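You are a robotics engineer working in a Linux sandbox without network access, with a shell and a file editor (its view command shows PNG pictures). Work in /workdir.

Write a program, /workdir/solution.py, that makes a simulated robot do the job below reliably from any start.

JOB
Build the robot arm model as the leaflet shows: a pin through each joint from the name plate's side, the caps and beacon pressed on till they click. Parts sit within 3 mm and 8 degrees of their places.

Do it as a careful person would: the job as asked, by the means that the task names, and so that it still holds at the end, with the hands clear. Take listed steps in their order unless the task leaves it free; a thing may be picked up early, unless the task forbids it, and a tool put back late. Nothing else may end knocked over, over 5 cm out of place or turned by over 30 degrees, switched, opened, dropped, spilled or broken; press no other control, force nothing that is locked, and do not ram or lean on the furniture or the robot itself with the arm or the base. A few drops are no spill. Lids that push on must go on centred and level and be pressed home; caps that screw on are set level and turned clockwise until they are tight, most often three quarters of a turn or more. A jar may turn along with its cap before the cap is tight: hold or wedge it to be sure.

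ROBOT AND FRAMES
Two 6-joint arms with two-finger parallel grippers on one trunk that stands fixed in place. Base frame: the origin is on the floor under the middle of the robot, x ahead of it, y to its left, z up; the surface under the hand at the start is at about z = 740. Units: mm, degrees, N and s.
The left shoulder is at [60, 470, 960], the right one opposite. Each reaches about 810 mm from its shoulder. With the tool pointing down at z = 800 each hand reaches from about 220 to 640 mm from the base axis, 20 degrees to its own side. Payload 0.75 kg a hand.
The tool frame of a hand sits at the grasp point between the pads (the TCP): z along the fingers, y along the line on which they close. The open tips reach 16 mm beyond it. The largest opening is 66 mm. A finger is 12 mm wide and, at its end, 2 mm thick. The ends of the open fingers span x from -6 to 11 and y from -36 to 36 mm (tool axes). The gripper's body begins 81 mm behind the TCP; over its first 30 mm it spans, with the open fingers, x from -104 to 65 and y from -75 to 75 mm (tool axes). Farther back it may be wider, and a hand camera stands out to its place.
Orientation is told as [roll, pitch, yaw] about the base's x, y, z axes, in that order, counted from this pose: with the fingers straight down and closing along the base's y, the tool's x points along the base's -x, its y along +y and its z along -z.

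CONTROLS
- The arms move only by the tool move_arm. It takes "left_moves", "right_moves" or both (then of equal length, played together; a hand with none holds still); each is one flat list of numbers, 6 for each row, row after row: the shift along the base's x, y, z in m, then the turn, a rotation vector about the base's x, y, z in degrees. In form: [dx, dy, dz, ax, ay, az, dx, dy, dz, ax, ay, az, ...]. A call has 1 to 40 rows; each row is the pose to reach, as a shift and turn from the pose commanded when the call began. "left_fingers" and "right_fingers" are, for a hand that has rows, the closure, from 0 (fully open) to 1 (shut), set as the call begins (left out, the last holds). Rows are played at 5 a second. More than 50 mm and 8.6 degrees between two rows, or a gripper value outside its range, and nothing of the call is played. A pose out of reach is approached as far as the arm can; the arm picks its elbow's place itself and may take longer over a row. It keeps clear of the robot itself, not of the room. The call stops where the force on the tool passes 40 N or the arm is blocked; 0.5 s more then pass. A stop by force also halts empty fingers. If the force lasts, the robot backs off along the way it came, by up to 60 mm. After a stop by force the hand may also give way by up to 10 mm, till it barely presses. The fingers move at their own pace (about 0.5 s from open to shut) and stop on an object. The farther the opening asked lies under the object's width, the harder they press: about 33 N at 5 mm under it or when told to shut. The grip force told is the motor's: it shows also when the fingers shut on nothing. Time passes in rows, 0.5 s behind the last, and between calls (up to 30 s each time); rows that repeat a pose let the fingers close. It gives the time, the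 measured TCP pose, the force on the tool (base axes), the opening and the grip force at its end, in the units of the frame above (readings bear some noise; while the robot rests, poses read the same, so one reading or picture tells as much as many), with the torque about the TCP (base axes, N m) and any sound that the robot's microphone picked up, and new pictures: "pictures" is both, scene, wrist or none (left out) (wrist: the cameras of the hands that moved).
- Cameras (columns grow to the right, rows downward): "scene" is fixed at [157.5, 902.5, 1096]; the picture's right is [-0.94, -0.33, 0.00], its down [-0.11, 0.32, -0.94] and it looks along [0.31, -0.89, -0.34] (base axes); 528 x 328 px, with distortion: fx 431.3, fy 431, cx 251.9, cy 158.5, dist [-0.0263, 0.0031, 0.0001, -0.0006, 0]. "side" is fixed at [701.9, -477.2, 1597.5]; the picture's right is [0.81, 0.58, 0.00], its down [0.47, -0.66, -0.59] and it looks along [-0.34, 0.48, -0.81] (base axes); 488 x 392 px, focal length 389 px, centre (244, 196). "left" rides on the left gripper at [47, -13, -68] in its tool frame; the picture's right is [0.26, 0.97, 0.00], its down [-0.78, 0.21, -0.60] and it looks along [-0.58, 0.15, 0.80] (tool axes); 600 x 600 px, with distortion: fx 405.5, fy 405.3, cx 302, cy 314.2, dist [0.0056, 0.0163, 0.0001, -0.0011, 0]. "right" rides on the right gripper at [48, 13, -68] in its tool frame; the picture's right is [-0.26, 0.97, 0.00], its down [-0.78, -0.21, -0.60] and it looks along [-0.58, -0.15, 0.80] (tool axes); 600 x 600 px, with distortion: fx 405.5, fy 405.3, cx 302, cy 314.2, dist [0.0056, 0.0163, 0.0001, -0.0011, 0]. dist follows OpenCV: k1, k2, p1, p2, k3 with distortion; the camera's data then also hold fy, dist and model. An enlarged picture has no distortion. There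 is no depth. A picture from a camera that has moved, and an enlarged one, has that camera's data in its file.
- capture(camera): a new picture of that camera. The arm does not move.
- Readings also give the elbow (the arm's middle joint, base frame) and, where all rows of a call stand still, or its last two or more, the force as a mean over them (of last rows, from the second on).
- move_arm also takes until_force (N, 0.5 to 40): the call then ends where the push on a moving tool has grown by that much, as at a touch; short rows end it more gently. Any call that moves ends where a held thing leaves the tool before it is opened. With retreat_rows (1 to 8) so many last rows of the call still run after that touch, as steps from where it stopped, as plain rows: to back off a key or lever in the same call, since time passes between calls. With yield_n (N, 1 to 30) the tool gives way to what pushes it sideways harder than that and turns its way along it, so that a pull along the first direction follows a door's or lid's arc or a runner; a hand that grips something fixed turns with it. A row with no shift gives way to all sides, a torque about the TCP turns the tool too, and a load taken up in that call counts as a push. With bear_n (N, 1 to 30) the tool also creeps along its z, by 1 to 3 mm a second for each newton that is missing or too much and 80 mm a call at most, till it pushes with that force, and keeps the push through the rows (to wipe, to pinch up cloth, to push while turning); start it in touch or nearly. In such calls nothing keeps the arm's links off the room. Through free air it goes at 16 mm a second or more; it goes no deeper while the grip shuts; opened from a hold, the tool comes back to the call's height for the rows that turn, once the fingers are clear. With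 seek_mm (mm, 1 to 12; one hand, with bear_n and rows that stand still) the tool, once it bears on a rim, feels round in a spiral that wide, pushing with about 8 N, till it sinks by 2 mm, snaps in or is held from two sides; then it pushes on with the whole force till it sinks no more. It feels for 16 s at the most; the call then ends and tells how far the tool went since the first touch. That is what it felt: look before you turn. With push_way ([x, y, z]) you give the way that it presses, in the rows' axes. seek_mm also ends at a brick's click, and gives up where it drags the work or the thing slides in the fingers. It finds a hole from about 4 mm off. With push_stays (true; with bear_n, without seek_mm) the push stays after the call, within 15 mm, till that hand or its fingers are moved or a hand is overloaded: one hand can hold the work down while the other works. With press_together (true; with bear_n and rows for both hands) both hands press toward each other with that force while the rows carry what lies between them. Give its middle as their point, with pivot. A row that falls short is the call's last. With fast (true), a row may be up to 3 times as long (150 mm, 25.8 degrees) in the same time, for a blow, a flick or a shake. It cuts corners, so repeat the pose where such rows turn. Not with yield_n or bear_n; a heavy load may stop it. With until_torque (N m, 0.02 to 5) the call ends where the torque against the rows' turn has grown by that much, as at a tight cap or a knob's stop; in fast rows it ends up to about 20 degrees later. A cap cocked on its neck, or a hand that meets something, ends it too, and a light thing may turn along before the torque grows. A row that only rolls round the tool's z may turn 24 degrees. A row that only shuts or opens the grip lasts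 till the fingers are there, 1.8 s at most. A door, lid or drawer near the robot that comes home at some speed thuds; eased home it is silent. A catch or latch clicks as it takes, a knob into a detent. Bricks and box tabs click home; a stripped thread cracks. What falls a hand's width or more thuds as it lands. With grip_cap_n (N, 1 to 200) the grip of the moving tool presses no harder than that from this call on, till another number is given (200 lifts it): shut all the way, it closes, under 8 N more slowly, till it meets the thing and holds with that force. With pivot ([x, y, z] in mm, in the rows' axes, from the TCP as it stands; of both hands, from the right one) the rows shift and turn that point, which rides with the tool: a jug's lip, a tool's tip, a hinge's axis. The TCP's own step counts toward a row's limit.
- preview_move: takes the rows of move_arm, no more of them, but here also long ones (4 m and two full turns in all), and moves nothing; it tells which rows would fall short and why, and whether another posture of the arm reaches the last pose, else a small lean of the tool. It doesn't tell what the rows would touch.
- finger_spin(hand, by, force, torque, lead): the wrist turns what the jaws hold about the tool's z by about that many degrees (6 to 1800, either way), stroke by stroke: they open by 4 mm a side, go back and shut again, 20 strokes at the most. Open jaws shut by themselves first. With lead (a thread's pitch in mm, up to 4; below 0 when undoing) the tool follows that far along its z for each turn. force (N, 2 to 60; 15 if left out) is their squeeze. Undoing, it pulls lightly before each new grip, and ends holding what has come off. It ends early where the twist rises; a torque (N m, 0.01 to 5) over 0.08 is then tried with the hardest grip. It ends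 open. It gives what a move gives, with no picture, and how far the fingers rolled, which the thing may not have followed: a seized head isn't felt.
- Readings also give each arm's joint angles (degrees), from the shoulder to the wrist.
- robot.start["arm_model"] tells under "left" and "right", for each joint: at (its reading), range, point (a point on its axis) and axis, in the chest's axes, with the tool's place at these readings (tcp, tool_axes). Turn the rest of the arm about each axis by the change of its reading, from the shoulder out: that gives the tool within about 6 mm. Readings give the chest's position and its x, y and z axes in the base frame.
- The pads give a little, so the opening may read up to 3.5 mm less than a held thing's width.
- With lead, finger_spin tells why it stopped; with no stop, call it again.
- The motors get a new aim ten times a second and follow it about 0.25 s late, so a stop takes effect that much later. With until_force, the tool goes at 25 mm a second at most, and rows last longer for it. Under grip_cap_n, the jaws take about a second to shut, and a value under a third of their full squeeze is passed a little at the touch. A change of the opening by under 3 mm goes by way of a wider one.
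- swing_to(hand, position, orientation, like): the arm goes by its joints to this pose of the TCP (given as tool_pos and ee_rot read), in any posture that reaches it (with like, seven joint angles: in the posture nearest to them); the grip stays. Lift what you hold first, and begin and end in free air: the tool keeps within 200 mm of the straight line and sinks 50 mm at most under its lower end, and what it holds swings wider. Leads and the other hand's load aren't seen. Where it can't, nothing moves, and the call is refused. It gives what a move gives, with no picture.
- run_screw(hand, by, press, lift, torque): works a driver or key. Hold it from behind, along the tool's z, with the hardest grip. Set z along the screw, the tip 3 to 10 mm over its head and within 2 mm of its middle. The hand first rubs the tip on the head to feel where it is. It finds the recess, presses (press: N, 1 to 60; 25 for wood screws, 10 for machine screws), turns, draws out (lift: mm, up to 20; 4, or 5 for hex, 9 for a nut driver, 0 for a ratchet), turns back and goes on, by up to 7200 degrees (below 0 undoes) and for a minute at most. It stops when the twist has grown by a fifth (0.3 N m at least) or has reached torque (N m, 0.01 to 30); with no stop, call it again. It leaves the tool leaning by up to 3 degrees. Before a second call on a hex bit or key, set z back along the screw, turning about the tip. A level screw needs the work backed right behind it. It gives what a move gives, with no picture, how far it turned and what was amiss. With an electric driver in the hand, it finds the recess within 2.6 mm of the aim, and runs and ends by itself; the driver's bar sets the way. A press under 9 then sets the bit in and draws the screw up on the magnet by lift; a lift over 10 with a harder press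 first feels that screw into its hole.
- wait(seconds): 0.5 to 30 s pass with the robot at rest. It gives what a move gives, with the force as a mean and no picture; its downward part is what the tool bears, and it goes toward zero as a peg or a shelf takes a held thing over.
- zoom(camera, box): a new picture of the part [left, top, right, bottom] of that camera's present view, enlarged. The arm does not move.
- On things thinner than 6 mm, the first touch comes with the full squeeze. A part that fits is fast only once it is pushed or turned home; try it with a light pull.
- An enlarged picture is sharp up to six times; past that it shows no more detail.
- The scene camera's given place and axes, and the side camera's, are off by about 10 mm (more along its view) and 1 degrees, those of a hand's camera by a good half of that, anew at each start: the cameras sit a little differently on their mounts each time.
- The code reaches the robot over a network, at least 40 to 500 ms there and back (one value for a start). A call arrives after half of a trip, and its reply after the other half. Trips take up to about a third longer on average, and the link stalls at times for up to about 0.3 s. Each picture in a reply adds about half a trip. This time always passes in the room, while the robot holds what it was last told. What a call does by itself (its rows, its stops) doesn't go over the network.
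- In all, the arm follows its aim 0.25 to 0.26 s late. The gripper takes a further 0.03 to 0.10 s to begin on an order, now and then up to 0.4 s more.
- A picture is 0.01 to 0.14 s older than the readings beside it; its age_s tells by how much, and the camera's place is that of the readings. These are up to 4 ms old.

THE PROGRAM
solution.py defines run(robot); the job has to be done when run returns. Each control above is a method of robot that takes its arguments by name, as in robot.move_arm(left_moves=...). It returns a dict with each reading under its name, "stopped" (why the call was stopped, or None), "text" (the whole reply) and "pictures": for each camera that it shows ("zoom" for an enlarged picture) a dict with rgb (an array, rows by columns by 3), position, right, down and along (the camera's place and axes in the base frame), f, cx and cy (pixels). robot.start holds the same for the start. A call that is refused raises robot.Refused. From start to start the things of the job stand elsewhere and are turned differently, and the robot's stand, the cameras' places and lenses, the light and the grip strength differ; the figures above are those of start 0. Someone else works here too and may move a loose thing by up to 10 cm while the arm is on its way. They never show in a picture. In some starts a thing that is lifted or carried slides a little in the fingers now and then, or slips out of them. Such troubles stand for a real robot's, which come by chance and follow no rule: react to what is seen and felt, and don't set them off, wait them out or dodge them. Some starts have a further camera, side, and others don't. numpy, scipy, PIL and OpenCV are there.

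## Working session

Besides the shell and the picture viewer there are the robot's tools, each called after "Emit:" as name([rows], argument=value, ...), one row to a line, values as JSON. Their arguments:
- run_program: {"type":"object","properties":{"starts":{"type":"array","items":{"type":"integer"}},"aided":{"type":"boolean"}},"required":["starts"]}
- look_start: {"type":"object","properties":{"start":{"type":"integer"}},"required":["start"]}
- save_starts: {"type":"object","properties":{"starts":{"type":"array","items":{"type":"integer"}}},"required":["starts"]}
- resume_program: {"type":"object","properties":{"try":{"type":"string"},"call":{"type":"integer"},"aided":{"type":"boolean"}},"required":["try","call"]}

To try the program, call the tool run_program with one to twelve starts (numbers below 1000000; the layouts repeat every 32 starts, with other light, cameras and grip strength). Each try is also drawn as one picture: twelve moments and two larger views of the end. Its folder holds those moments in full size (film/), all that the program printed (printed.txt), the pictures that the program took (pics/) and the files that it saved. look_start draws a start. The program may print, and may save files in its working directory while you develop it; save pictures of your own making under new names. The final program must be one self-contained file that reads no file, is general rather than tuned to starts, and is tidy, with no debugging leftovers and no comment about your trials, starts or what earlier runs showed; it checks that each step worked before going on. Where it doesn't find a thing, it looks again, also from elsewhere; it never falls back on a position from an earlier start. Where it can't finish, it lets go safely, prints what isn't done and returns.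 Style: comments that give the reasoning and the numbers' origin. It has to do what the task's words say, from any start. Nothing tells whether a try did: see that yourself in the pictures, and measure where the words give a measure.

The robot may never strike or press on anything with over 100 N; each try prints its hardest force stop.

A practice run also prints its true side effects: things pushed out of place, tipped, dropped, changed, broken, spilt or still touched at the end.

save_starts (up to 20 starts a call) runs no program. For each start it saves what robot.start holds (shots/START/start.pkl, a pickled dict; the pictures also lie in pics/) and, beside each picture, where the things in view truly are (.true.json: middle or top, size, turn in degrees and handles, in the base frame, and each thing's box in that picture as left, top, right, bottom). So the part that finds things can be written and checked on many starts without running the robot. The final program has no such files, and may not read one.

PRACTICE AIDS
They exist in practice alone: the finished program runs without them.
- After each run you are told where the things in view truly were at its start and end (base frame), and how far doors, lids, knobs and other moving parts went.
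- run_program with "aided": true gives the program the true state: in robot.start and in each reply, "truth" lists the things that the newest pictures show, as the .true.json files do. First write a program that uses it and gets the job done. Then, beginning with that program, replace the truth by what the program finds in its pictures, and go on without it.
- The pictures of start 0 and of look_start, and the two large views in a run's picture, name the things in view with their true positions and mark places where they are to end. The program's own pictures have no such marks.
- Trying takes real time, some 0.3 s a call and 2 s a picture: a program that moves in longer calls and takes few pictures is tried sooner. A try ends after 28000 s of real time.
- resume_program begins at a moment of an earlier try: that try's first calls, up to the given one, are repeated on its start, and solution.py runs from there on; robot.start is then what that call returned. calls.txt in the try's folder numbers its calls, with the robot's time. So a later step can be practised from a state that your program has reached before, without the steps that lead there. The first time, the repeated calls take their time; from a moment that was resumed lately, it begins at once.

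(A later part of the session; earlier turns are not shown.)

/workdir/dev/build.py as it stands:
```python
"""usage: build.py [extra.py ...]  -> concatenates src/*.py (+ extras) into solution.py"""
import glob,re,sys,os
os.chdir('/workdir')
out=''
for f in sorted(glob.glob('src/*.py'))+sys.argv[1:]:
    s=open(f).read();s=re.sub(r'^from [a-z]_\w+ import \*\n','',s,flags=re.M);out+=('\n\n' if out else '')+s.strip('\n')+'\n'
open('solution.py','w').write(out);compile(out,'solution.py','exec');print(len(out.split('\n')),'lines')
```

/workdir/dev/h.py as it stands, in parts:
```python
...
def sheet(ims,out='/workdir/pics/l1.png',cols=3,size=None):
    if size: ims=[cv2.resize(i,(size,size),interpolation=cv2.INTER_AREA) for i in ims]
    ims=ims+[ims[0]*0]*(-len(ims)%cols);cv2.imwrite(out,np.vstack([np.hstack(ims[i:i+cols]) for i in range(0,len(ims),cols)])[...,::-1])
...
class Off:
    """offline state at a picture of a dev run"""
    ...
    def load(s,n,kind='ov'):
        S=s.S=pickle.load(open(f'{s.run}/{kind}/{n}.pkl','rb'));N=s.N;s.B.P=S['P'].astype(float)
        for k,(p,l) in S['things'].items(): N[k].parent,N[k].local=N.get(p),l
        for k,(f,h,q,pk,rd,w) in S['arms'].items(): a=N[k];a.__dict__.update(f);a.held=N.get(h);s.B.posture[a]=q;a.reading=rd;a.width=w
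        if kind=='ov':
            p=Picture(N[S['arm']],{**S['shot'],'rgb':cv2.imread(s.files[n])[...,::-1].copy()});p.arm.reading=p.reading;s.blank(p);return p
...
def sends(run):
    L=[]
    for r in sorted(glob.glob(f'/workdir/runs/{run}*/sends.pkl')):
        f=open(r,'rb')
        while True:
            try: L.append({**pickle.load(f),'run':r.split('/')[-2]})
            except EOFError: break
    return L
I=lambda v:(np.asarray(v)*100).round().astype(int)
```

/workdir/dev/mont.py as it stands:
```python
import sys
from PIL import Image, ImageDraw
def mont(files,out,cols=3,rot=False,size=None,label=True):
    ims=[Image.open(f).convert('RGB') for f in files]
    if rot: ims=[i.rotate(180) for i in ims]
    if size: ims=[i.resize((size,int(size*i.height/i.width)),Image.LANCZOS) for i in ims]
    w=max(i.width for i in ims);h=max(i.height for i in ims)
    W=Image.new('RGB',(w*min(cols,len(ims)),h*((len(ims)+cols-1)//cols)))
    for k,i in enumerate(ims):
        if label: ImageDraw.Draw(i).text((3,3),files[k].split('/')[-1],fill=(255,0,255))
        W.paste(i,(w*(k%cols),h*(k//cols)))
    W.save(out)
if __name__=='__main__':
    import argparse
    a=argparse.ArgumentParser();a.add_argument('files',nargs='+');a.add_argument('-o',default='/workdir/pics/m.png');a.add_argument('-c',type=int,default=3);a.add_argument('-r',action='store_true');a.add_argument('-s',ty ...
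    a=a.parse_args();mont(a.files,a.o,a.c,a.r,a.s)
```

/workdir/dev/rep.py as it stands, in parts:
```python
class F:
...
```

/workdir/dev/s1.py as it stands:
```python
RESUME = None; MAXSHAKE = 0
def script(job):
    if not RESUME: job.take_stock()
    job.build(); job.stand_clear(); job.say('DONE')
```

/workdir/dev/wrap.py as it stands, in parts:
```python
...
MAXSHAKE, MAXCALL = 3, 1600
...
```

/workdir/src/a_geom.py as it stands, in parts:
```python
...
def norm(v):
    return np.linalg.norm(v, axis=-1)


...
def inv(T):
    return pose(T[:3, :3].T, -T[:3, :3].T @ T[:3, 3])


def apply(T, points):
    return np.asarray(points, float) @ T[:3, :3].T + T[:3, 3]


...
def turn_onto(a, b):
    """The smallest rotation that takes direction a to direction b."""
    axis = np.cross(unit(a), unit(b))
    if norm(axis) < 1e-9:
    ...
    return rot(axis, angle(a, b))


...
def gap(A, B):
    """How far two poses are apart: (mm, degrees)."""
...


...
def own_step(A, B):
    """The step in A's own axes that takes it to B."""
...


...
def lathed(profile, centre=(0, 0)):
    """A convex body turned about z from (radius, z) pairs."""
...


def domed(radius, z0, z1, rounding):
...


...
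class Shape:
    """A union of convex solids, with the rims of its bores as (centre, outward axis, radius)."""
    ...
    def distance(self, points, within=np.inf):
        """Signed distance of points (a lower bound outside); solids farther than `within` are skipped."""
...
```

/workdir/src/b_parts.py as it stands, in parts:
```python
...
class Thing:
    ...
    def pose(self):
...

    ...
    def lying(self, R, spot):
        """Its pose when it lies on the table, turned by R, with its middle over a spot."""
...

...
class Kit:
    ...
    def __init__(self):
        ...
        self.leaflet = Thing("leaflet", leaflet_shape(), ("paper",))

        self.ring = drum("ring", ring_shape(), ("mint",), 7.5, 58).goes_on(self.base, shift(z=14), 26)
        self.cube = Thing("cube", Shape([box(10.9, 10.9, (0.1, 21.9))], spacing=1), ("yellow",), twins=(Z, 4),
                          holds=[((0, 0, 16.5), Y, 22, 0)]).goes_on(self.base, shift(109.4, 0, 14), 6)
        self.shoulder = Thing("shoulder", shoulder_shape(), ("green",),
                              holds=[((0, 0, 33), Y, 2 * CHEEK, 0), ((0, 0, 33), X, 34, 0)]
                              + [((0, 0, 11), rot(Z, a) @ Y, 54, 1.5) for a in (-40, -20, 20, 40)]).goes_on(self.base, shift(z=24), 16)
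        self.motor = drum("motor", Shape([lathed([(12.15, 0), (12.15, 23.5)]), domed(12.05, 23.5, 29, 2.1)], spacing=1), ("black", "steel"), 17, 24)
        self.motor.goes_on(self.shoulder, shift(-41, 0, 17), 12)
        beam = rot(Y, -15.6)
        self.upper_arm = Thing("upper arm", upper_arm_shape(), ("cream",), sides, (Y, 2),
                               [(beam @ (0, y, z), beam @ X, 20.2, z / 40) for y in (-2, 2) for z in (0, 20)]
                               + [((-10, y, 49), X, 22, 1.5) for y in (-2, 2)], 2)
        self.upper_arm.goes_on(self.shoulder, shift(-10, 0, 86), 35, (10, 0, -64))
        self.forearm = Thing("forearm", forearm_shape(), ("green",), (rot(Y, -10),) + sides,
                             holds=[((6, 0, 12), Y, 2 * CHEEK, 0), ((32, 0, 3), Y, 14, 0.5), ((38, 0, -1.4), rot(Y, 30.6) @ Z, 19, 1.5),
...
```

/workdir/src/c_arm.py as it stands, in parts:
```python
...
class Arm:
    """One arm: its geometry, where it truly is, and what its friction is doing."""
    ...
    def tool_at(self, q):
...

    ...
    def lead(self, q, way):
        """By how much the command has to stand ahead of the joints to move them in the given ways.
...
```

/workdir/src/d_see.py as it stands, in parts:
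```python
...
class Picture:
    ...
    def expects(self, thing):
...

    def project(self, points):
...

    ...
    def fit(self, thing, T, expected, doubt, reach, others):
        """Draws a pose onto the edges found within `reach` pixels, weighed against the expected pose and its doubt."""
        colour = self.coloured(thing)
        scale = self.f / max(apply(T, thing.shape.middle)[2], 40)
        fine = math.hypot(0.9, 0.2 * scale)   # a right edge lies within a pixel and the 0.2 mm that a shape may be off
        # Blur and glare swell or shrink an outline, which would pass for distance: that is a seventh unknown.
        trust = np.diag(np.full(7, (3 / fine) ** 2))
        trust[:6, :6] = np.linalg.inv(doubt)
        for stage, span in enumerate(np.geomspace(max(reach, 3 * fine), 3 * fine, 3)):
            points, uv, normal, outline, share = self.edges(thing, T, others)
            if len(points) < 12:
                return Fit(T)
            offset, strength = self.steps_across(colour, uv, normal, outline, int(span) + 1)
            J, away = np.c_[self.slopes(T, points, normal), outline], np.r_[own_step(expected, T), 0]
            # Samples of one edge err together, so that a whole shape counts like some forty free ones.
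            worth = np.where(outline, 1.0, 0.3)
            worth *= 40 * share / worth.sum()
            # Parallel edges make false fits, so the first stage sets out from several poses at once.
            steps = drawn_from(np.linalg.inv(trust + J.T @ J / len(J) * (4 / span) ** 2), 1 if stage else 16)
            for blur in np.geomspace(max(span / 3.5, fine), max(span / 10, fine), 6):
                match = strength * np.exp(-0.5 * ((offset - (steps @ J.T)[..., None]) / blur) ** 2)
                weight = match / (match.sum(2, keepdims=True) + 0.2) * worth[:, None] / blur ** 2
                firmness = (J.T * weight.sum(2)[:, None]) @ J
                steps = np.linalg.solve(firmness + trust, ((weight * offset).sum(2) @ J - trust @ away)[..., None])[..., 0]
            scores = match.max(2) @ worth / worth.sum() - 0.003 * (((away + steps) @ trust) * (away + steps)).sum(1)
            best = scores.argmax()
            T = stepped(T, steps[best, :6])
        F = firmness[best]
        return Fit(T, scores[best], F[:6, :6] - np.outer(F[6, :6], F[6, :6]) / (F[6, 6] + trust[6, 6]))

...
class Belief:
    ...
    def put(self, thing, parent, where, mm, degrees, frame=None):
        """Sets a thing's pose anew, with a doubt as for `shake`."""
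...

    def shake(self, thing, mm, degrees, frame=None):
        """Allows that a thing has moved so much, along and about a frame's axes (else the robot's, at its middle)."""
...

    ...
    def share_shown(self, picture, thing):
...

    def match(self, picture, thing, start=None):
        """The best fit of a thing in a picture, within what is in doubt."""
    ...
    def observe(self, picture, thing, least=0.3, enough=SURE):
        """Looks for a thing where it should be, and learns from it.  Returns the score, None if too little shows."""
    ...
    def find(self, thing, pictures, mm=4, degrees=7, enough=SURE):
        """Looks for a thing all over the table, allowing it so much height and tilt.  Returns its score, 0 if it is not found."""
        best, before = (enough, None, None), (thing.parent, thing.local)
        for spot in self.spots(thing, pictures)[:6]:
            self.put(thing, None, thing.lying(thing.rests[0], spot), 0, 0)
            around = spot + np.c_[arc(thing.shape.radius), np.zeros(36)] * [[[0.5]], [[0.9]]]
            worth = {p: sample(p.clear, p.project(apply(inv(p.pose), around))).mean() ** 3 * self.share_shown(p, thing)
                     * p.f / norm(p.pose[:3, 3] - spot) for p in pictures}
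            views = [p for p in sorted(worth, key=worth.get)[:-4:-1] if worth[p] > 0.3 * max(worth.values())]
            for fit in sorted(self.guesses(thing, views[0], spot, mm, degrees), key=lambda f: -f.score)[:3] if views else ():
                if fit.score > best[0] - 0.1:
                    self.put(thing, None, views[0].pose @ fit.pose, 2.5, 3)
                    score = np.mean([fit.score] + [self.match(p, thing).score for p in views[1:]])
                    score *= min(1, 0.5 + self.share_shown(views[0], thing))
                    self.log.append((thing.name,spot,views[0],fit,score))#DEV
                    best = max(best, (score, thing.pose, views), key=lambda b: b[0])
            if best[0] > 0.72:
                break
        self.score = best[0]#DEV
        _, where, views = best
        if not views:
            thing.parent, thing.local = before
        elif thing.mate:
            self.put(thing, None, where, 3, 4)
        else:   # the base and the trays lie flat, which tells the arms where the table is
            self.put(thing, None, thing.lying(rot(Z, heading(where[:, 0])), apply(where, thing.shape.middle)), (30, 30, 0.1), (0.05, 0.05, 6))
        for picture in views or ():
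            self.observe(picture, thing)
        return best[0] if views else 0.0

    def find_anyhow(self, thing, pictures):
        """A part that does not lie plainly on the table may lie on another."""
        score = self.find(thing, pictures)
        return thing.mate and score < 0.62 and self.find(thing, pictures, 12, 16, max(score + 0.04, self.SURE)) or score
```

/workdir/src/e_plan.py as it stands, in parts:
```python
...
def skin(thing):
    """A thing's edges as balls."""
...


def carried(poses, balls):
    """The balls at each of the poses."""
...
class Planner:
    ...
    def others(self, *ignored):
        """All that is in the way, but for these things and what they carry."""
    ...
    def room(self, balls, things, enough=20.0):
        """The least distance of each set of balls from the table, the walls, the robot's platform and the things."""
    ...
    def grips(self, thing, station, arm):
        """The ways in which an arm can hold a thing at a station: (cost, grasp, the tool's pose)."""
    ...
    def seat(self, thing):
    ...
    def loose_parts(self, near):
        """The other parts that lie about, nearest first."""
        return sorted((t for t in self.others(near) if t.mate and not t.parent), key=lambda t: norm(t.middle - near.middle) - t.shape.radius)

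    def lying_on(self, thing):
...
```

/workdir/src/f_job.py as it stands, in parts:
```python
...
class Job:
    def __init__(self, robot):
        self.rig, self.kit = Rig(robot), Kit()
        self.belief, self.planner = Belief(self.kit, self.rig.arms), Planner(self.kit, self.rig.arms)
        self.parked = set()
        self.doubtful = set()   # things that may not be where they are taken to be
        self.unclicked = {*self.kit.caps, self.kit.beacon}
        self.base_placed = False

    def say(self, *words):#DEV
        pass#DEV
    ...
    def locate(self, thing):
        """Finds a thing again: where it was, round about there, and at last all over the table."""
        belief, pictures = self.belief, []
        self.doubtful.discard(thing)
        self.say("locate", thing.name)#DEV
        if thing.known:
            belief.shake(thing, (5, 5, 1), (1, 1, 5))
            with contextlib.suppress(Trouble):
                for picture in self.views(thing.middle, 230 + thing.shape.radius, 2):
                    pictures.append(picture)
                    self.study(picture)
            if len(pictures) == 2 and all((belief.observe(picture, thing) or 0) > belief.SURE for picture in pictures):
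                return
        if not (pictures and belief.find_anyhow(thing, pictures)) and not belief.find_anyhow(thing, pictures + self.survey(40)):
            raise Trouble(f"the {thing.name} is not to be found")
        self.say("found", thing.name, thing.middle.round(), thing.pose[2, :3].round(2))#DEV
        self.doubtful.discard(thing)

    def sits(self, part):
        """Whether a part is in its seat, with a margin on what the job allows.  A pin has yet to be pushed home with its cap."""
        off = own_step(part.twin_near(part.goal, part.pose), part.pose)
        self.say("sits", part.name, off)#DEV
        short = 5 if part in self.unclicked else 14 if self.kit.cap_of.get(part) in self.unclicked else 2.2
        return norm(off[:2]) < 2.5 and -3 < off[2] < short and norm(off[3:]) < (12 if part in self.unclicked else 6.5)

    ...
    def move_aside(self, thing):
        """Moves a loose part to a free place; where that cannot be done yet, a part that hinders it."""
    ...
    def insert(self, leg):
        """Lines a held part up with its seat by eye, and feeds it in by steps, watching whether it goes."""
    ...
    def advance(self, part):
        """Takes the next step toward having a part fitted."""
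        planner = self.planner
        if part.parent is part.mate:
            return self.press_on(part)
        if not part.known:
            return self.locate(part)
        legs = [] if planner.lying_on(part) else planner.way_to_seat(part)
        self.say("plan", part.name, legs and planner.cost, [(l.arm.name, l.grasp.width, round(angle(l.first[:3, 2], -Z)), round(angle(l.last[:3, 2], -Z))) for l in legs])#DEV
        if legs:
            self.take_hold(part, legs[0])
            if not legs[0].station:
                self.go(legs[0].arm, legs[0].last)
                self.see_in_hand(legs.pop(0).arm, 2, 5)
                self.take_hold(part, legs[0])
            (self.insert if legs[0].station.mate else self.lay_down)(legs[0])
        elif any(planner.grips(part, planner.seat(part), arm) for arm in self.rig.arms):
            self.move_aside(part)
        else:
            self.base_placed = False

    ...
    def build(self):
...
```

```bash
cd /workdir; dev/lg 029 0 260 | grep -v " look " | head -120
```

```text
40 72s found finger tray 61 (array([467., 235., 770.]), array([0., 0., 1.]))
40 72s found pin tray 81 (array([ 409., -283., 747.]), array([-0., -0., 1.]))
40 72s found shoulder 73 (array([490., -8., 769.]), array([-0., 0., 1.]))
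40 72s found forearm 79 (array([609., 208., 762.]), array([ 0.2, -0. , 1. ]))
40 72s found upper arm 83 (array([416., 289., 753.]), array([0.1, 1. , 0. ]))
40 72s found gripper head 65 (array([420., 440., 752.]), array([-0.3, -0. , 0.9]))
40 72s found ring 83 (array([262., 161., 748.]), array([0., 0., 1.]))
40 72s found cube 67 (array([ 542., -117., 752.]), array([ 0., -0., 1.]))
40 72s found beacon 78 (array([ 515., -412., 753.]), array([ 0.1, -0.1, 1. ]))
40 72s found motor 74 (array([ 541., -345., 745.]), array([-0.1, 0. , 1. ]))
40 72s found counterweight 57 (array([619., 59., 746.]), array([-0., -0., 1.]))
40 72s CHECKPOINT ring cpu 14
40 72s base way [367.9 -19.7] -100.5 []
47 104s grip base [ 0.9 0.4 -0.4 0.1 -0. 0.1] 19.7
49 107s drag 4 [ 2.2 -0.8 0. -0. -0.1 1.5] [ 5.5 -11. -4.2] 20.2
51 111s drag 7 [ 2.5 0. -0. -0. -0.2 0.7] [ 4.8 -8.5 -4.9] 20.2
53 115s drag 11 [ 0.7 -0.3 0. -0. -0.2 0.9] [ 4.1 -8.2 -3.9] 20.2
55 119s drag 15 [ 0.4 0.6 0. 0. -0.2 1. ] [ 4.1 -9. -2.5] 20.2
57 124s drag 19 [-0.9 1.6 0. 0.1 -0.1 0.5] [ 5.4 -8.7 -2.3] 20.2
59 127s drag 20 [-0.4 1.4 -0. 0. -0.1 1. ] [-3.9 6.1 2.3] 20.2
61 130s drag 40 [-0. 0. 0. 0. -0.1 0.5] [-7.5 10.1 2.1] 20.2
63 134s drag 60 [ 0.3 -0.3 -0. -0. 0.1 0.6] [-7. 9.3 0.6] 20.2
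66 140s locate base
71 153s CHECKPOINT ring cpu 19
71 153s plan ring [1.2] [('left', 58, 3, 5)]
78 172s grip ring [ 0.1 -1.1 -0.1 0.4 0.3 -0.1] 56.0
83 185s at [ 1.1 0.6 45.4] [ 0.1 -0.7 -0. ] [-4.4 5.2 0.3]
86 189s at [-0.6 0.2 29.4] [0.1 0.1 0. ] [-0.3 1.9 2. ]
89 194s at [ 0.9 -0.8 20.2] [ 0. -0.1 0. ] [-0.3 0.8 1.8]
92 198s at [-0.3 0.3 6.7] [-0.1 -0.1 -0. ] [-1.1 -0.3 2.4]
95 202s at [-0.4 -0.1 1.3] [ 0.2 0.2 -0. ] [ 0.8 -0.6 2.9]
100 211s sits ring [ 0. -0.7 -0.1 0. 0.1 -0. ]
100 211s CHECKPOINT cube cpu 24
100 211s plan cube [1.0] [('right', 22, 6, 5)]
110 238s grip cube [ 1.8 -1.8 1.9 0. 0.3 0. ] 20.7
113 245s at [ 0.1 -0.4 15. ] [ 0.1 1.3 -0.5] [ 4.4 6.5 -1.6]
115 248s at [ 0.4 1. 11. ] [ 0.1 0.1 -0.3] [-4.9 -5.8 1.3]
117 251s at [ 0.8 -0.2 1.3] [ 0.1 -1.8 0.1] [-0.4 -0.1 2.8]
121 259s sits cube [ 0.8 -0.2 0.4 0.3 -0.4 -0.2]
121 259s CHECKPOINT shoulder cpu 26
121 259s plan shoulder [0.4] [('right', 26.8, 20, 20)]
127 274s grip shoulder [-1.6 0.5 0.1 -0.6 -0.5 -0. ] 26.0
133 294s at [ 0.2 1. 32.8] [ 0.1 -0.5 -0.2] [-1.9 -3.1 -0.5]
136 297s at [ 0.3 0.7 21.8] [ 0. -0.5 -0.1] [1.1 1.5 2.3]
139 302s at [0.3 0.6 9.4] [-0. 0. -0.] [-1.4 -0.6 2.6]
142 306s at [0.1 0. 0.2] [-0. -0. 0.] [0.9 0.7 1.3]
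147 315s sits shoulder [ 0. -0.1 0.4 -0.1 -0.1 -0.1]
147 315s CHECKPOINT motor cpu 30
147 315s plan motor [] []
147 315s aside beacon right 0.0
154 340s grip beacon [-0.7 1.4 0.2 -0.3 -0.1 0.3] 18.5
163 359s CHECKPOINT motor cpu 33
163 359s plan motor [] []
163 359s aside beacon right 0.0
170 374s grip beacon [ 0.6 -0.4 -0.5 0. 0.1 -0.1] 18.5
179 393s CHECKPOINT motor cpu 35
179 393s plan motor [] []
179 393s aside beacon right 0.0
185 406s grip beacon [-0.7 -0.8 -0.6 -0. 0.1 -0.1] 18.5
194 425s CHECKPOINT motor cpu 38
194 425s plan motor [] []
194 425s aside beacon right 0.0
200 440s grip beacon [-0.1 -0.7 -0.8 0.1 -0.1 -0.4] 18.4
209 459s CHECKPOINT motor cpu 41
209 459s plan motor [] []
209 459s aside beacon right 0.0
215 473s grip beacon [ 0.1 -0.1 -0.3 0.1 -0.1 -0. ] 18.6
224 492s CHECKPOINT motor cpu 43
224 492s plan motor [0.4] [('right', 24, 13, 15)]
230 507s grip motor [-2.7 1.2 0.6 -0.2 -0.2 0.2] 22.6
235 524s at [-5. -1.1 31.6] [-0.1 7.2 0. ] [-3.5 -4.8 0.2]
238 528s at [-0.1 0. 17.5] [-0.1 -0.6 -0. ] [ -7.6 -11.6 0. ]
241 533s at [0.6 0.1 2.7] [-0.1 -2. -0. ] [3.8 6.3 1.6]
244 537s at [0.5 0. 0.6] [-0.4 -0.7 0. ] [-5. -7.4 0.2]
249 546s sits motor [ 0.4 -0.5 -4.1 -0.4 2.2 0. ]
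249 546s TROUBLE the motor does not sit right
249 546s CHECKPOINT upper arm shaken cpu 47
249 546s Traceback (most recent call last):
 File "solution.py", line 2163, in run
 File "solution.py", line 2172, in script
 File "solution.py", line 2059, in build
 File "solution.py", line 2140, in step
RuntimeError: dev stop
249 546s CHECKPOINT end cpu 47
```

```bash
cd /workdir; ls runs/029*/ov | grep jpg | sort -n | tail -15 | tr '\n' ' '; dev/lg 029 225 250 | grep " look "; grep -h "look" runs/029*/log.txt | grep mot | tail -14
```

```text
217.jpg 219.jpg 224.jpg 226.jpg 228.jpg 234.jpg 235.jpg 237.jpg 238.jpg 240.jpg 241.jpg 243.jpg 244.jpg 248.jpg 249.jpg 226 498s look r elbpin:58 wripin:58 *mot:47 shocap:81 elbcap:75 wricap:73
228 502s look r elbpin:55 *mot:43 elbcap:76 wricap:35
234 524s look r bas:53 *sho:63 *mot:68
235 524s look l bas:43 *sho:68 shopin:54 elbpin:57 wripin:59 *mot:45 wricap:50
237 528s look r bas:56 *sho:71 *mot:61
238 528s look l bas:49 *sho:64 shopin:57 elbpin:59 wripin:58 *mot:45 wricap:53
240 533s look r bas:53 *sho:69 *mot:62
241 533s look l bas:48 *sho:63 shopin:59 elbpin:60 wripin:59 *mot:41 wricap:51
243 537s look r bas:52 *sho:62 *mot:60
244 537s look l bas:47 *sho:55 shopin:55 elbpin:58 wripin:58 *mot:55 wricap:49
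248 546s look r bas:62 sho:60 *mot:48
249 546s look l bas:50 sho:72 shopin:60 elbpin:57 wripin:59 *mot:37 wricap:49
219 480s    look r mot:48 *bea:81
224 492s    look r mot:52 *bea:89
226 498s    look r pintra:65 elbpin:58 wripin:58 *mot:47 bea:79 shocap:81 elbcap:75 wricap:73
228 502s    look r elbpin:55 *mot:43 bea:77 elbcap:76 wricap:35
234 524s    look r bas:53 *sho:63 *mot:68 cub:92
235 524s    look l pintra:50 bas:43 *sho:68 innfin:80 shopin:54 elbpin:57 wripin:59 *mot:45 cub:60 wricap:50
237 528s    look r bas:56 *sho:71 *mot:61 cub:90
238 528s    look l pintra:52 bas:49 *sho:64 innfin:80 shopin:57 elbpin:59 wripin:58 *mot:45 cub:56 wricap:53
240 533s    look r bas:53 *sho:69 *mot:62 cub:90
241 533s    look l pintra:44 bas:48 *sho:63 innfin:79 shopin:59 elbpin:60 wripin:59 *mot:41 cub:60 wricap:51
243 537s    look r bas:52 *sho:62 *mot:60 cub:87
244 537s    look l pintra:40 bas:47 *sho:55 innfin:77 shopin:55 elbpin:58 wripin:58 *mot:55 cub:62 wricap:49
248 546s    look r bas:62 sho:60 *mot:48 cub:95
249 546s    look l pintra:36 bas:50 sho:72 innfin:73 shopin:60 elbpin:57 wripin:59 *mot:37 cub:63 wricap:49
```

```bash
cd /workdir; R=$(ls -d runs/029*); python dev/mont.py -c 3 -s 600 -o pics/m.png $R/ov/{224,226,228,234,248,249}.jpg
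```

```text
(no output)
```

View /workdir/pics/m.png

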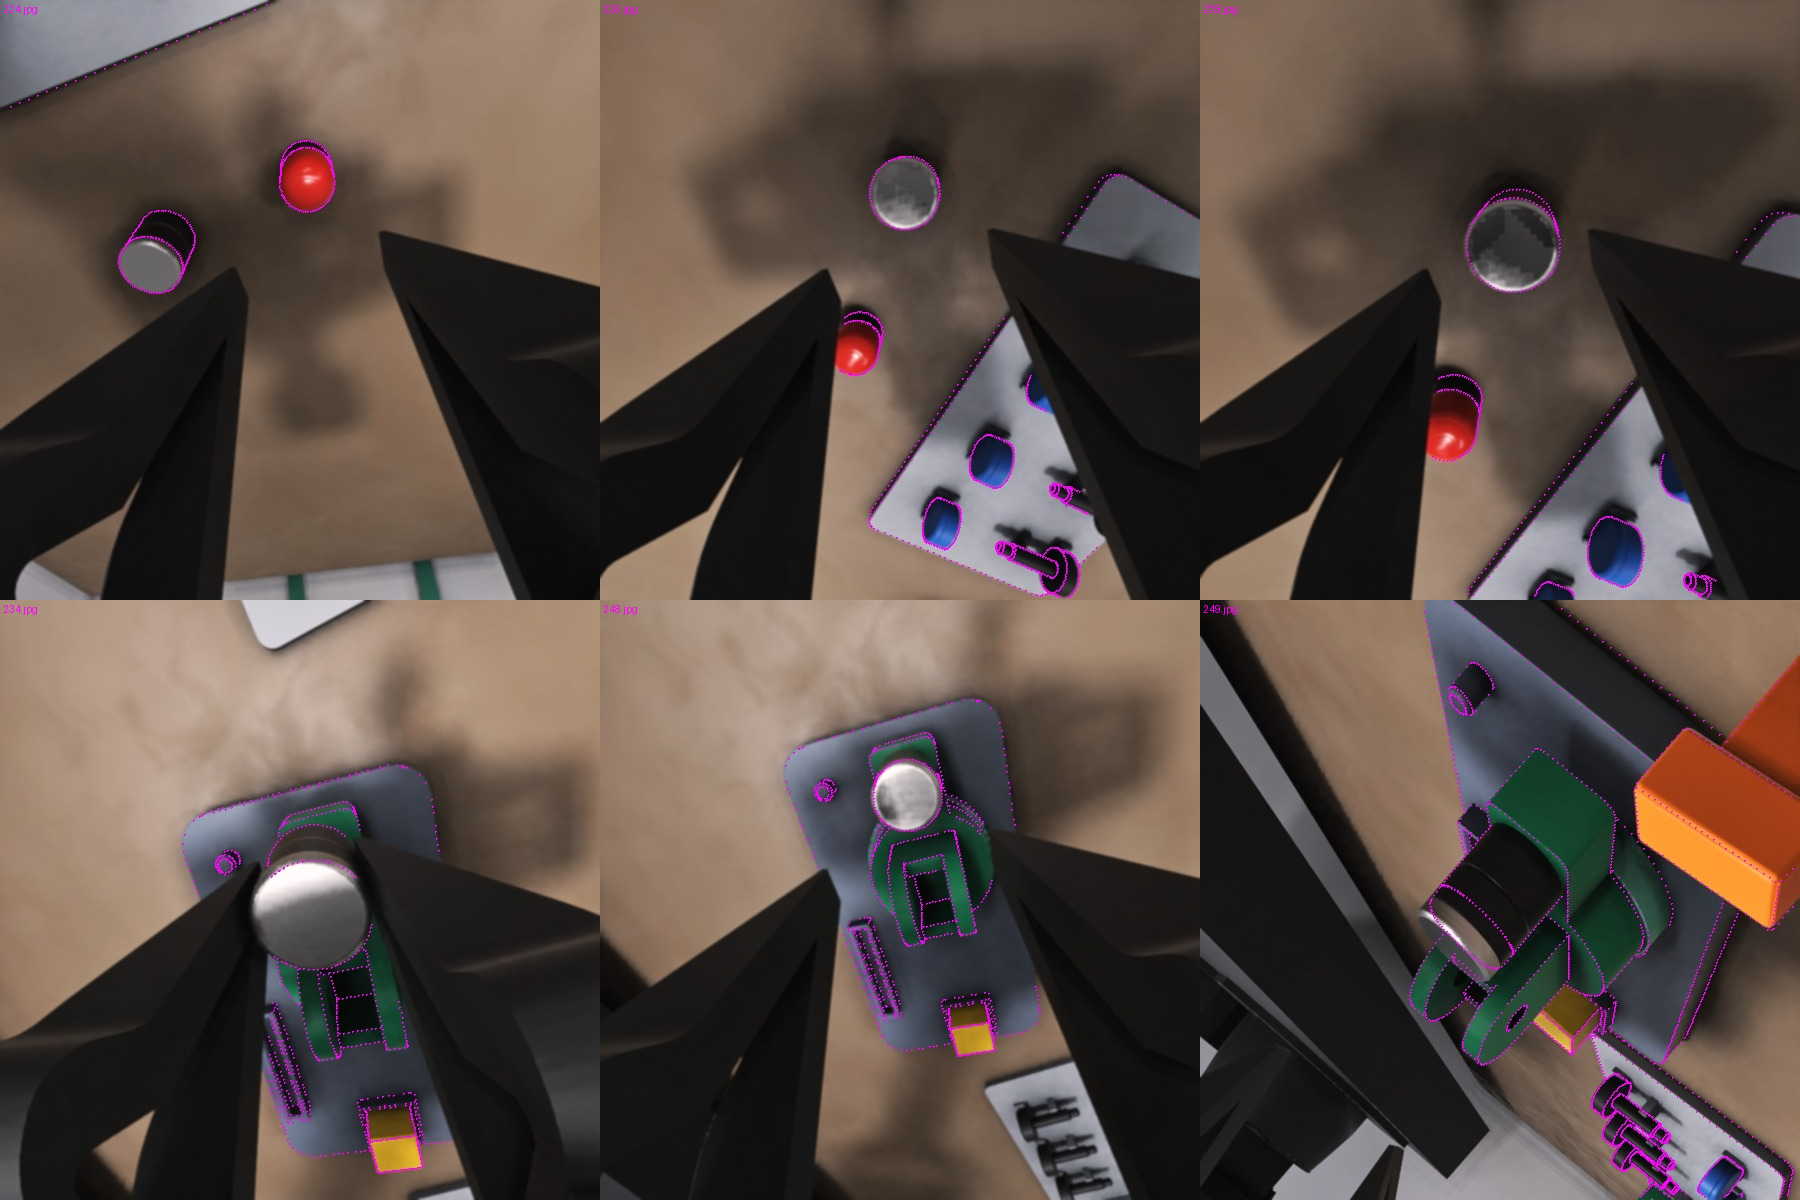

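```bash
cd /workdir; cat > dev/m1.py <<'E'
from h import *
o=Off('029');ims=[]
for n in (224,234,235,238,244,249):
    p=o.load(n);t=o.kit.motor;c=p.project(apply(p.expects(t),t.shape.middle));r=int(p.f*26/apply(p.expects(t),t.shape.middle)[2])
    raw=cv2.imread(o.files[n])[...,::-1]
    M=np.array([[300/r,0,300-c[0]*300/r],[0,300/r,300-c[1]*300/r]])
    im=cv2.warpAffine(raw,M,(600,600),flags=cv2.INTER_CUBIC);ims.append((255*(im/255.)**0.55).astype(np.uint8))
sheet(ims,'/workdir/pics/m.png')
E
cd dev; python m1.py
```

```text
(no output)
```

View /workdir/pics/m.png

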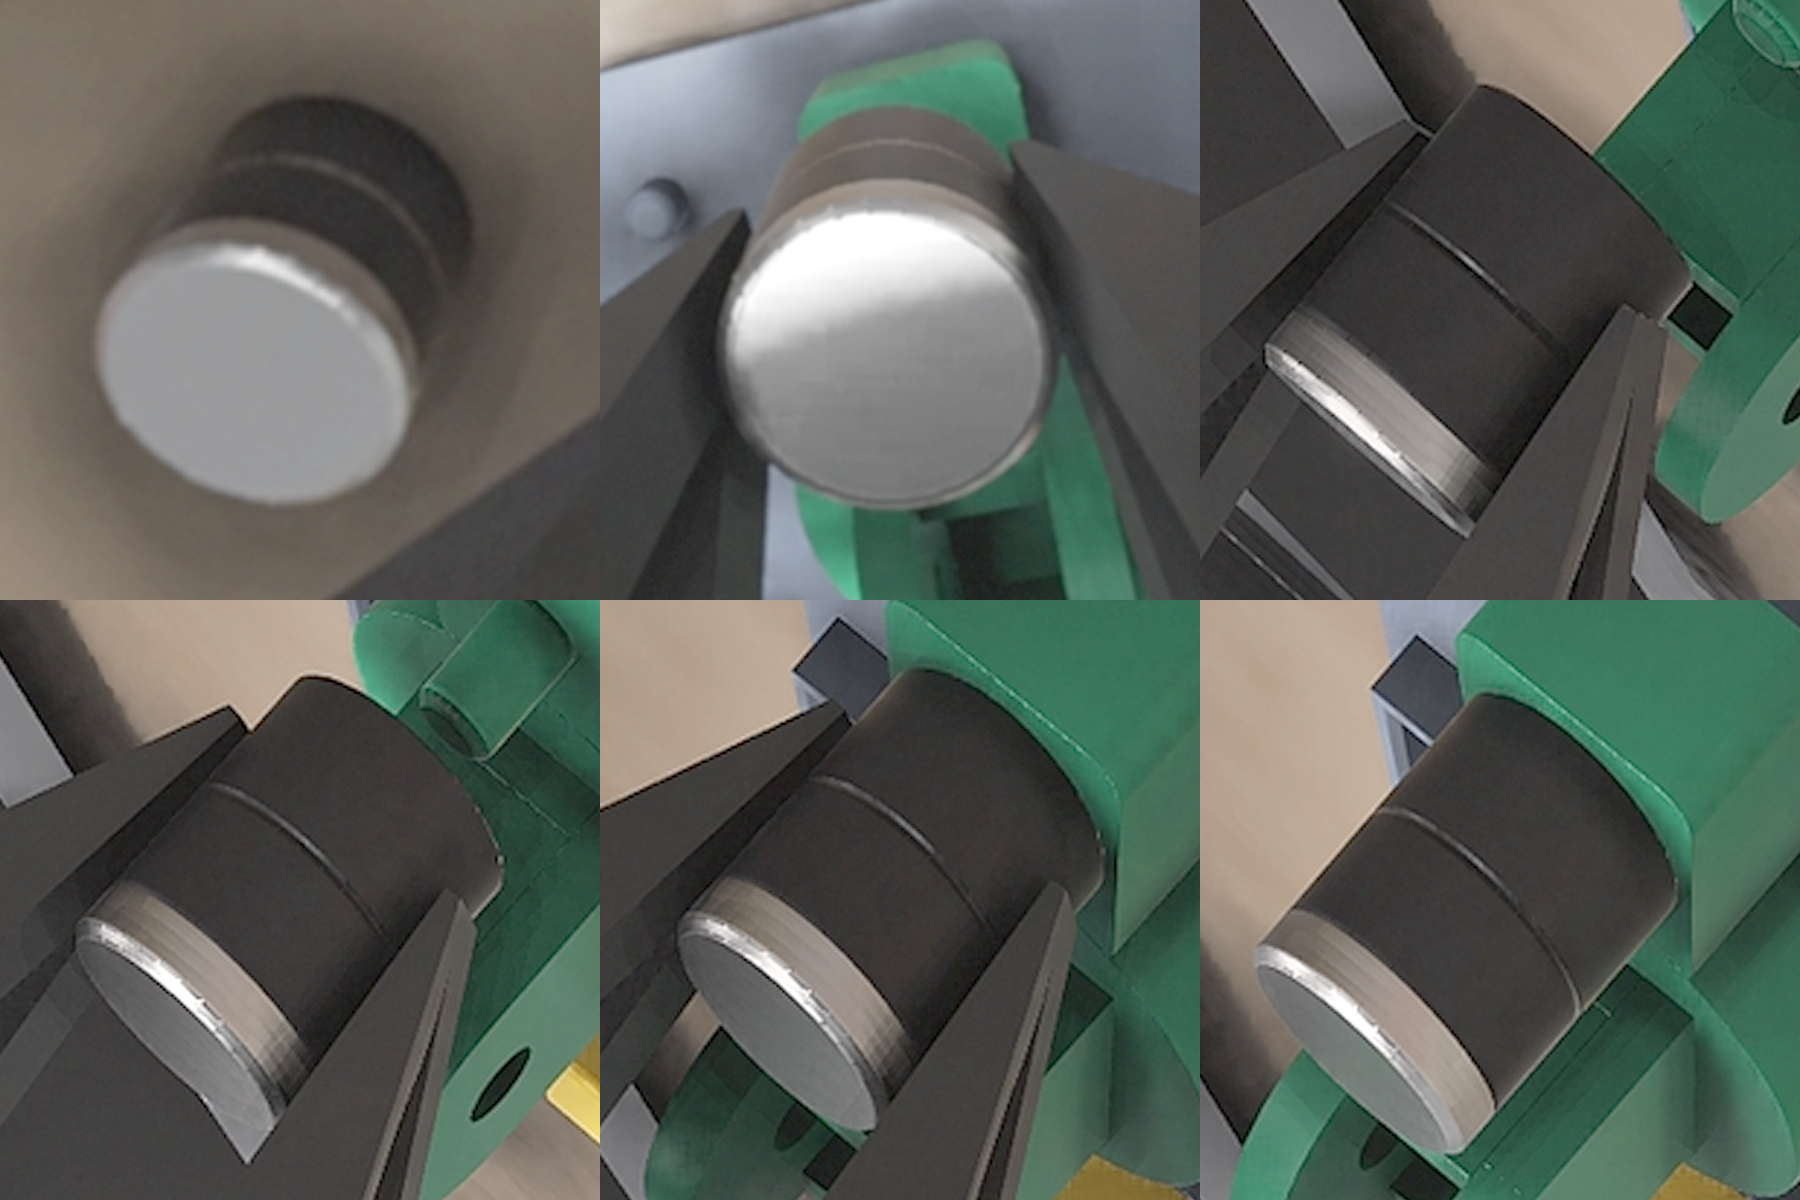

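```bash
cd /workdir; cat > dev/m2.py <<'E'
from h import *
a=Arm('right')
for e in sends(sys.argv[1]):
    if any(int(x.split('-')[0])<=e['n']<=int(x.split('-')[1]) for x in sys.argv[2:]):
        a=Arm(e['arm']);a.offsets=e['offsets'];a.trim=e['trim']
        q=e['after']+e['offsets'];want=e['cmds'][-1]-a.lead(q,e['way'])
        print(e['n'],e['arm'][0],e['by'],'way',e['way'].round(1),'moved',I(e['after']-e['before']),'miss',I(e['after']-want),(a.tool_at(q)-a.tool_at(want+a.offsets))[:3,3].round(1),'q',q.round().astype(int))
E
cd dev; python m2.py 029 104-110 123-127 226-230
```

```text
104 r line/follow way [-1. -1.  1.  1. -1. -1.] moved [ -51  -76  250   86 -153  -75] miss [-10  -5  28   9 -34   2] [ 0.5 -0.6 -0.8] q [36 52 49  0 72 -5]
105 r line/follow way [ 1.  1. -1.  1. -1. -1.] moved [   4  478 -120    3 -369  -27] miss [ -3  17 -59  13  19 -25] [1.3 1.  1.4] q [36 57 48  0 69 -5]
107 r line/follow way [-1.  1.  1.  1. -1. -1.] moved [ -32  202  172   82 -421  -83] miss [ -5  10  17  -2  -8 -20] [-0.4 -1.  -1.9] q [36 59 49  1 64 -6]
108 r line/follow way [ 1. -1. -1.  1. -1.  1.] moved [ -5 -68  53   8 -74   5] miss [-10 -58  69   6 -83 -15] [1.5 0.  2.6] q [36 59 50  1 64 -6]
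109 r line/follow way [ 1.  1. -1.  1.  1.  1.] moved [ 26  47 -67  -9  63  31] miss [ 16 -11   3  -3 -20  16] [-0.2  1.8  1.1] q [36 59 49  1 64 -6]
110 r grip/grip way [ 1.   0.7 -0.7  1.   1.   1. ] moved [  1   7 -33   8  28  -1] miss [  1   6 -33   8  28  -1] [0.2 0.6 1. ] q [36 59 49  1 65 -6]
124 r line/follow way [-1.  1. -1. -1. -1. -1.] moved [-122  502 -187  -40 -431  -12] miss [  8 -11   6 -33 -65   4] [1.3 2.  1.5] q [  54   57   49  -19   62 -118]
126 r line/follow way [-1.  1. -1.  1. -1. -1.] moved [ -84  340 -199   28 -110  -33] miss [  1 -48  83 -18 -60  25] [-0.1 -0.4  1. ] q [  54   60   47  -19   61 -118]
127 r grip/grip way [-1.   0.7 -0.7  1.  -1.  -1. ] moved [ -8   7   0  -9 -55  -6] miss [ -8   7   0  -9 -55  -6] [ 1.6  0.8 -0.3] q [  53   60   47  -19   61 -118]
227 r line/follow way [-1.  1. -1.  1. -1. -1.] moved [-115  558  -84   22 -442  -33] miss [ 11  18 -21  -7  14   5] [ 0.2  0.8 -0.5] q [  21   38   88  -15   50 -104]
229 r line/follow way [-1.  1. -1. -1. -1. -1.] moved [ -77  341  -49  -41 -272   -8] miss [ -5   7 -10 -17   6 -10] [ 0.5 -0.8 -0.1] q [  20   41   88  -16   47 -104]
230 r grip/grip way [-1.   0.7 -0.7 -1.  -1.  -1. ] moved [-14  -2 -26  11  -7 -28] miss [-14  -3 -26  11  -7 -28] [ 2.1 -0.2  1.3] q [  20   41   88  -16   47 -104]
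```

```bash
cd /workdir; cat > dev/m3.py <<'E'
from h import *
o=Off('029');t=o.kit.motor
ns=(224,226,228,234,235,237,238,240,241,243,244,248,249)
def shp(g=13,s=24,ch=1.1,R=12,top=29,groove=True):
    body=[lathed([(R,0),(R,g)]),lathed([(R-.1,g),(R-.1,s)])] if groove else [lathed([(R,0),(R,s)])]
    return Shape(body+[lathed([(R-.2,s),(R-.2,top-ch),(R-.2-ch,top)])],spacing=1)
def ev(sh,name):
    t.shape=sh;S=[]
    for n in ns:
        p=o.load(n);o.B.shake(t,1.5,2)
        if n>=248: t.local=t.seat
        f=o.B.match(p,t);S.append(f.score)
    print(name,I(S),I(np.mean(S)),own_step(p.expects(t),f.pose))
ev(t.shape,'old')
for k in (dict(),dict(groove=False),dict(g=14),dict(g=13.5),dict(s=23.5),dict(s=24.5),dict(s=25),dict(ch=.8),dict(ch=1.5),dict(R=12.2),dict(top=30),dict(R=12.2,g=14,s=25,top=30)): ev(shp(**k),k)
E
cd dev; python m3.py
```

```text
old [55 51 48 64 58 64 59 62 49 51 65 53 70] 58 [-0.63 -0.21  0.56  0.27  0.12  0.27]
{} [52 53 48 52 62 57 63 61 54 53 67 54 72] 58 [ 0.03 -0.49  0.26 -0.07 -0.71 -0.17]
{'groove': False} [54 53 48 57 60 61 62 62 53 56 66 54 72] 58 [ 0.02 -0.49  0.26 -0.1  -0.69 -0.09]
{'g': 14} [53 53 45 54 59 56 59 59 50 56 63 54 67] 56 [-0.3  -0.36  0.33 -0.15 -0.92 -0.05]
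{'g': 13.5} [53 53 44 64 63 58 63 60 52 57 64 54 71] 58 [-0.12 -0.42  0.3  -0.02 -0.72  0.01]
{'s': 23.5} [54 53 50 53 60 57 58 59 51 57 64 54 66] 57 [-0.32 -0.37  0.34  0.25  0.04 -0.1 ]
{'s': 24.5} [51 53 50 53 62 57 58 62 50 54 62 49 64] 56 [ 0.41 -0.61  0.2  -0.21 -1.38 -0.23]
{'s': 25} [51 52 50 54 62 59 56 62 48 58 61 53 67] 56 [-0.13 -0.43  0.3   0.02 -0.45 -0.27]
{'ch': 0.8} [53 51 48 55 63 62 63 62 55 56 69 51 72] 58 [ 0.23 -0.56  0.13  0.03 -0.53 -0.13]
{'ch': 1.5} [52 54 51 54 55 56 60 60 52 58 64 55 67] 57 [-0.18 -0.41  0.4  -0.12 -0.86 -0.11]
{'R': 12.2} [54 52 49 58 59 62 63 59 54 58 68 53 72] 59 [ 0.54 -0.66  0.14 -0.04 -0.6  -0.12]
{'top': 30} [56 52 48 55 60 59 59 57 50 56 64 52 61] 56 [ 0.24 -0.59 -0.51  1.17  2.09 -0.18]
{'R': 12.2, 'g': 14, 's': 25, 'top': 30} [58 51 44 54 56 61 54 61 47 57 61 53 71] 56 [ 0.39 -0.59 -0.86  0.04 -0.44 -0.07]
```

```bash
cd /workdir; cat > dev/m3.py <<'E'
from h import *
o=Off('029');t=o.kit.motor
def shp(g=13.2,s=24,ch=1.0,R=12.1,top=29,groove=True):
    body=[lathed([(R,0),(R,g)]),lathed([(R-.1,g),(R-.1,s)])] if groove else [lathed([(R,0),(R,s)])]
    return Shape(body+[lathed([(R,s),(R,top-ch),(R-ch,top)])],spacing=1)
def ev(sh,name):
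    t.shape=sh;print(name)
    for n in (190,194,209,217,219,224,226,228,248):
        if n not in o.ns: continue
        p=o.load(n)
        if o.B.share_shown(p,t)<.5: continue
        if n<240: o.B.put(t,None,t.lying(np.eye(3),t.middle),(3,3,3),2)
        f=o.B.match(p,t);print('  ',n,I(f.score),own_step(p.expects(t),f.pose)[2:5].round(1),end='')
    print()
ev(t.shape,'old')
for k in (dict(),dict(ch=.8),dict(ch=1.3),dict(R=12),dict(R=11.9)): ev(shp(**k),k)
E
cd dev; python m3.py
```

```text
old
   209 42 [-1.  -0.1  0.8]   217 55 [-0.7  0.3 -0.2]   219 53 [-0.9  0.2 -0.1]   224 56 [-1.3  0.2  0.1]   226 51 [-2.7  2.8  1.8]   228 42 [-4.9  1.2  1.6]   248 53 [-4.7 -0.3 -2.1]
{}
   209 39 [-1.7  0.4  0.7]   217 53 [-1.4  0.  -0.3]   219 52 [-1.5 -0.  -0.3]   224 55 [-2.4  0.1  0. ]   226 51 [-4.4  2.4  1. ]   228 41 [-3.2 -0.4 -0.8]   248 44 [-5.4  1.5 -2.3]
{'ch': 0.8}
   209 37 [-1.9  0.5  0.7]   217 52 [-1.8  0.1 -0.3]   219 52 [-1.9 -0.  -0.1]   224 55 [-2.6  0.1 -0. ]   226 49 [-3.   2.4  1.9]   228 42 [-3.8 -0.8 -0.8]   248 43 [-5.   0.9 -1.1]
{'ch': 1.3}
   209 39 [-0.7  0.2  0.7]   217 52 [-0.9 -0.3 -0.4]   219 51 [-1.  -0.2 -0.4]   224 54 [-1.8 -0.2 -0.1]   226 53 [-4.3  2.6  1.3]   228 40 [-3.6 -0.7 -0.3]   248 48 [-5.8 -0.  -3.3]
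{'R': 12}
   209 40 [-0.8  0.4  0.8]   217 53 [-0.9 -0.1 -0.5]   219 51 [-0.9 -0.2 -0.3]   224 54 [-1.6 -0.  -0. ]   226 51 [-3.6  2.4  1. ]   228 41 [-2.7 -0.4 -0.8]   248 46 [-5.4 -1.5 -4.5]
{'R': 11.9}
   209 40 [-0.5  0.4  0.7]   217 53 [-0.2 -0.3 -0.5]   219 50 [-0.3 -0.3 -0.4]   224 54 [-0.8 -0.1 -0.1]   226 52 [-3.   2.6  0.5]   228 41 [-2.  -0.6 -0.6]   248 46 [-4.5  0.2 -3.7]
```

```bash
cd /workdir; cat dev/rep.py; cat > /tmp/e.py <<'E'
import sys;sys.path.insert(0,'dev')
from rep import *
with F('src/b_parts.py') as r:
    r('lathed([(12.15, 0), (12.15, 23.5)]), domed(12.05, 23.5, 29, 2.1)','lathed([(12.1, 0), (12.1, 24)]), domed(12, 24, 29, 1.8)')
with F('src/d_see.py') as r:
    r('''        # Blur and glare swell or shrink an outline, which would pass for distance: that is a seventh unknown.
        trust = np.diag(np.full(7, (3 / fine) ** 2))''','''        # Blur and glare swell or shrink an outline, that of steel most, which would pass for distance: a seventh unknown.
        trust = np.diag(np.full(7, ((0.7 if "steel" in thing.colours else 3) / fine) ** 2))''')
    r('''        for picture in views or ():
            self.observe(picture, thing)
        return best[0] if views else 0.0
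''','''        for picture in views or ():
            self.observe(picture, thing)
        if views and thing.mate:
            self.settle(thing)
        return best[0] if views else 0.0

    def settle(self, thing):
        """A part with nothing else near it lies on the table, which tells its height and tilt better than pictures do."""
        R = thing.pose[:3, :3]
        up = max((R @ twin[:3, :3] @ rest[2] for rest in thing.rests for twin in thing.twins), key=lambda v: v[2])
        flat = thing.lying(turn_onto(up, Z) @ R, thing.middle)
        edges = apply(flat, thing.shape.edge)
        if max(gap(flat, thing.pose)) < 12 and all(t.shape.distance(apply(inv(t.pose), edges), 9).min() > 3
                                                   for t in self.things if t.known and t is not thing):
            self.put(thing, None, flat, (3, 3, 0.5), (1, 1, 4))
''')
with F('src/e_plan.py') as r:
    r('''        """The other parts that lie about, nearest first."""
        return sorted((t for t in self.others(near) if t.mate and not t.parent), key=lambda t: norm(t.middle - near.middle) - t.shape.radius)
''','''        """The other parts that lie within a finger's breadth or two of this one, nearest first."""
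        far = {t: self.room(carried(near.pose, skin(near))[:, None] + (0, 0, 0, 0), [t], 30, False).min() for t in self.others(near) if t.mate and not t.parent}
        return sorted((t for t in far if far[t] < 28), key=far.get)
''')
    r('''        far = {t: self.room(carried(near.pose, skin(near))[:, None] + (0, 0, 0, 0), [t], 30, False).min() for t in self.others(near) if t.mate and not t.parent}
''','''        far = {t: cdist(*(carried(part.pose, skin(part))[:, :2] for part in (t, near))).min() for t in self.others(near) if t.mate and not t.parent}
''')
with F('src/f_job.py') as r:
    r('-3 < off[2] < short','off[2] < short')
    r('''        elif any(planner.grips(part, planner.seat(part), arm) for arm in self.rig.arms):
            self.move_aside(part)
''','''        elif part is not self.located:
            self.locate(part)
        elif any(planner.grips(part, planner.seat(part), arm) for arm in self.rig.arms):
            self.move_aside(part)
''')
    r('''        self.base_placed = False

    def say''','''        self.located = None     # the thing that was last looked for on its own
        self.base_placed = False

    def say''')
    r('''        belief, pictures = self.belief, []
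        self.doubtful.discard(thing)
''','''        belief, pictures, self.located = self.belief, [], thing
        self.doubtful.discard(thing)
''')
E
python /tmp/e.py; cd dev; sed -i 's/^for k in.*//' m3.py; python m3.py; cd ..; sed -i 's#^RESUME.*#RESUME = "/workdir/runs/029_start1/ck/224.pkl"; MAXSHAKE = 0#' dev/s1.py; python dev/build.py dev/wrap.py dev/s1.py; ls runs | tail -2
```

```text
class F:
    def __init__(s,p): s.p='/workdir/'+p;s.t=open(s.p).read()
    def __enter__(s): return s
    def __call__(s,a,b):
        if s.t.count(a)!=1: print('!!!! NO UNIQUE MATCH',s.t.count(a),a[:80])
        else: s.t=s.t.replace(a,b)
    def span(s,a,b,new):
        i=s.t.index(a);j=s.t.index(b,i+1) if b else len(s.t);s.t=s.t[:i]+new+s.t[j:]
    def __exit__(s,*a): open(s.p,'w').write(s.t)
old
   209 42 [-0.9 -0.3  0.6]   217 56 [-0.3 -0.3 -0.7]   219 53 [-0.5 -0.3 -0.5]   224 57 [-0.1 -0.3 -0.2]   226 51 [-0.5  2.5  1.9]   228 42 [-3.7  1.1  1.3]   248 54 [-1.9 -0.4 -2. ]
2189 lines
028_start1
029_start1
```

```bash
cd /workdir; cat > dev/go <<'E'
#!/bin/bash
# go run n maxshake : build for resuming ; go - 0 maxshake : from scratch
cd /workdir
if [ "$1" = "-" ]; then R=None; else R="\"$(ls -d /workdir/runs/$1* | head -1)/ck/$2.pkl\""; fi
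sed -i "s#^RESUME.*#RESUME = $R; MAXSHAKE = ${3:-0}#" dev/s1.py; head -1 dev/s1.py; python dev/build.py dev/wrap.py dev/s1.py
E
chmod +x dev/go; dev/go 029 249 0
```

```text
RESUME = "/workdir/runs/029_start1/ck/249.pkl"; MAXSHAKE = 0
2189 lines
```

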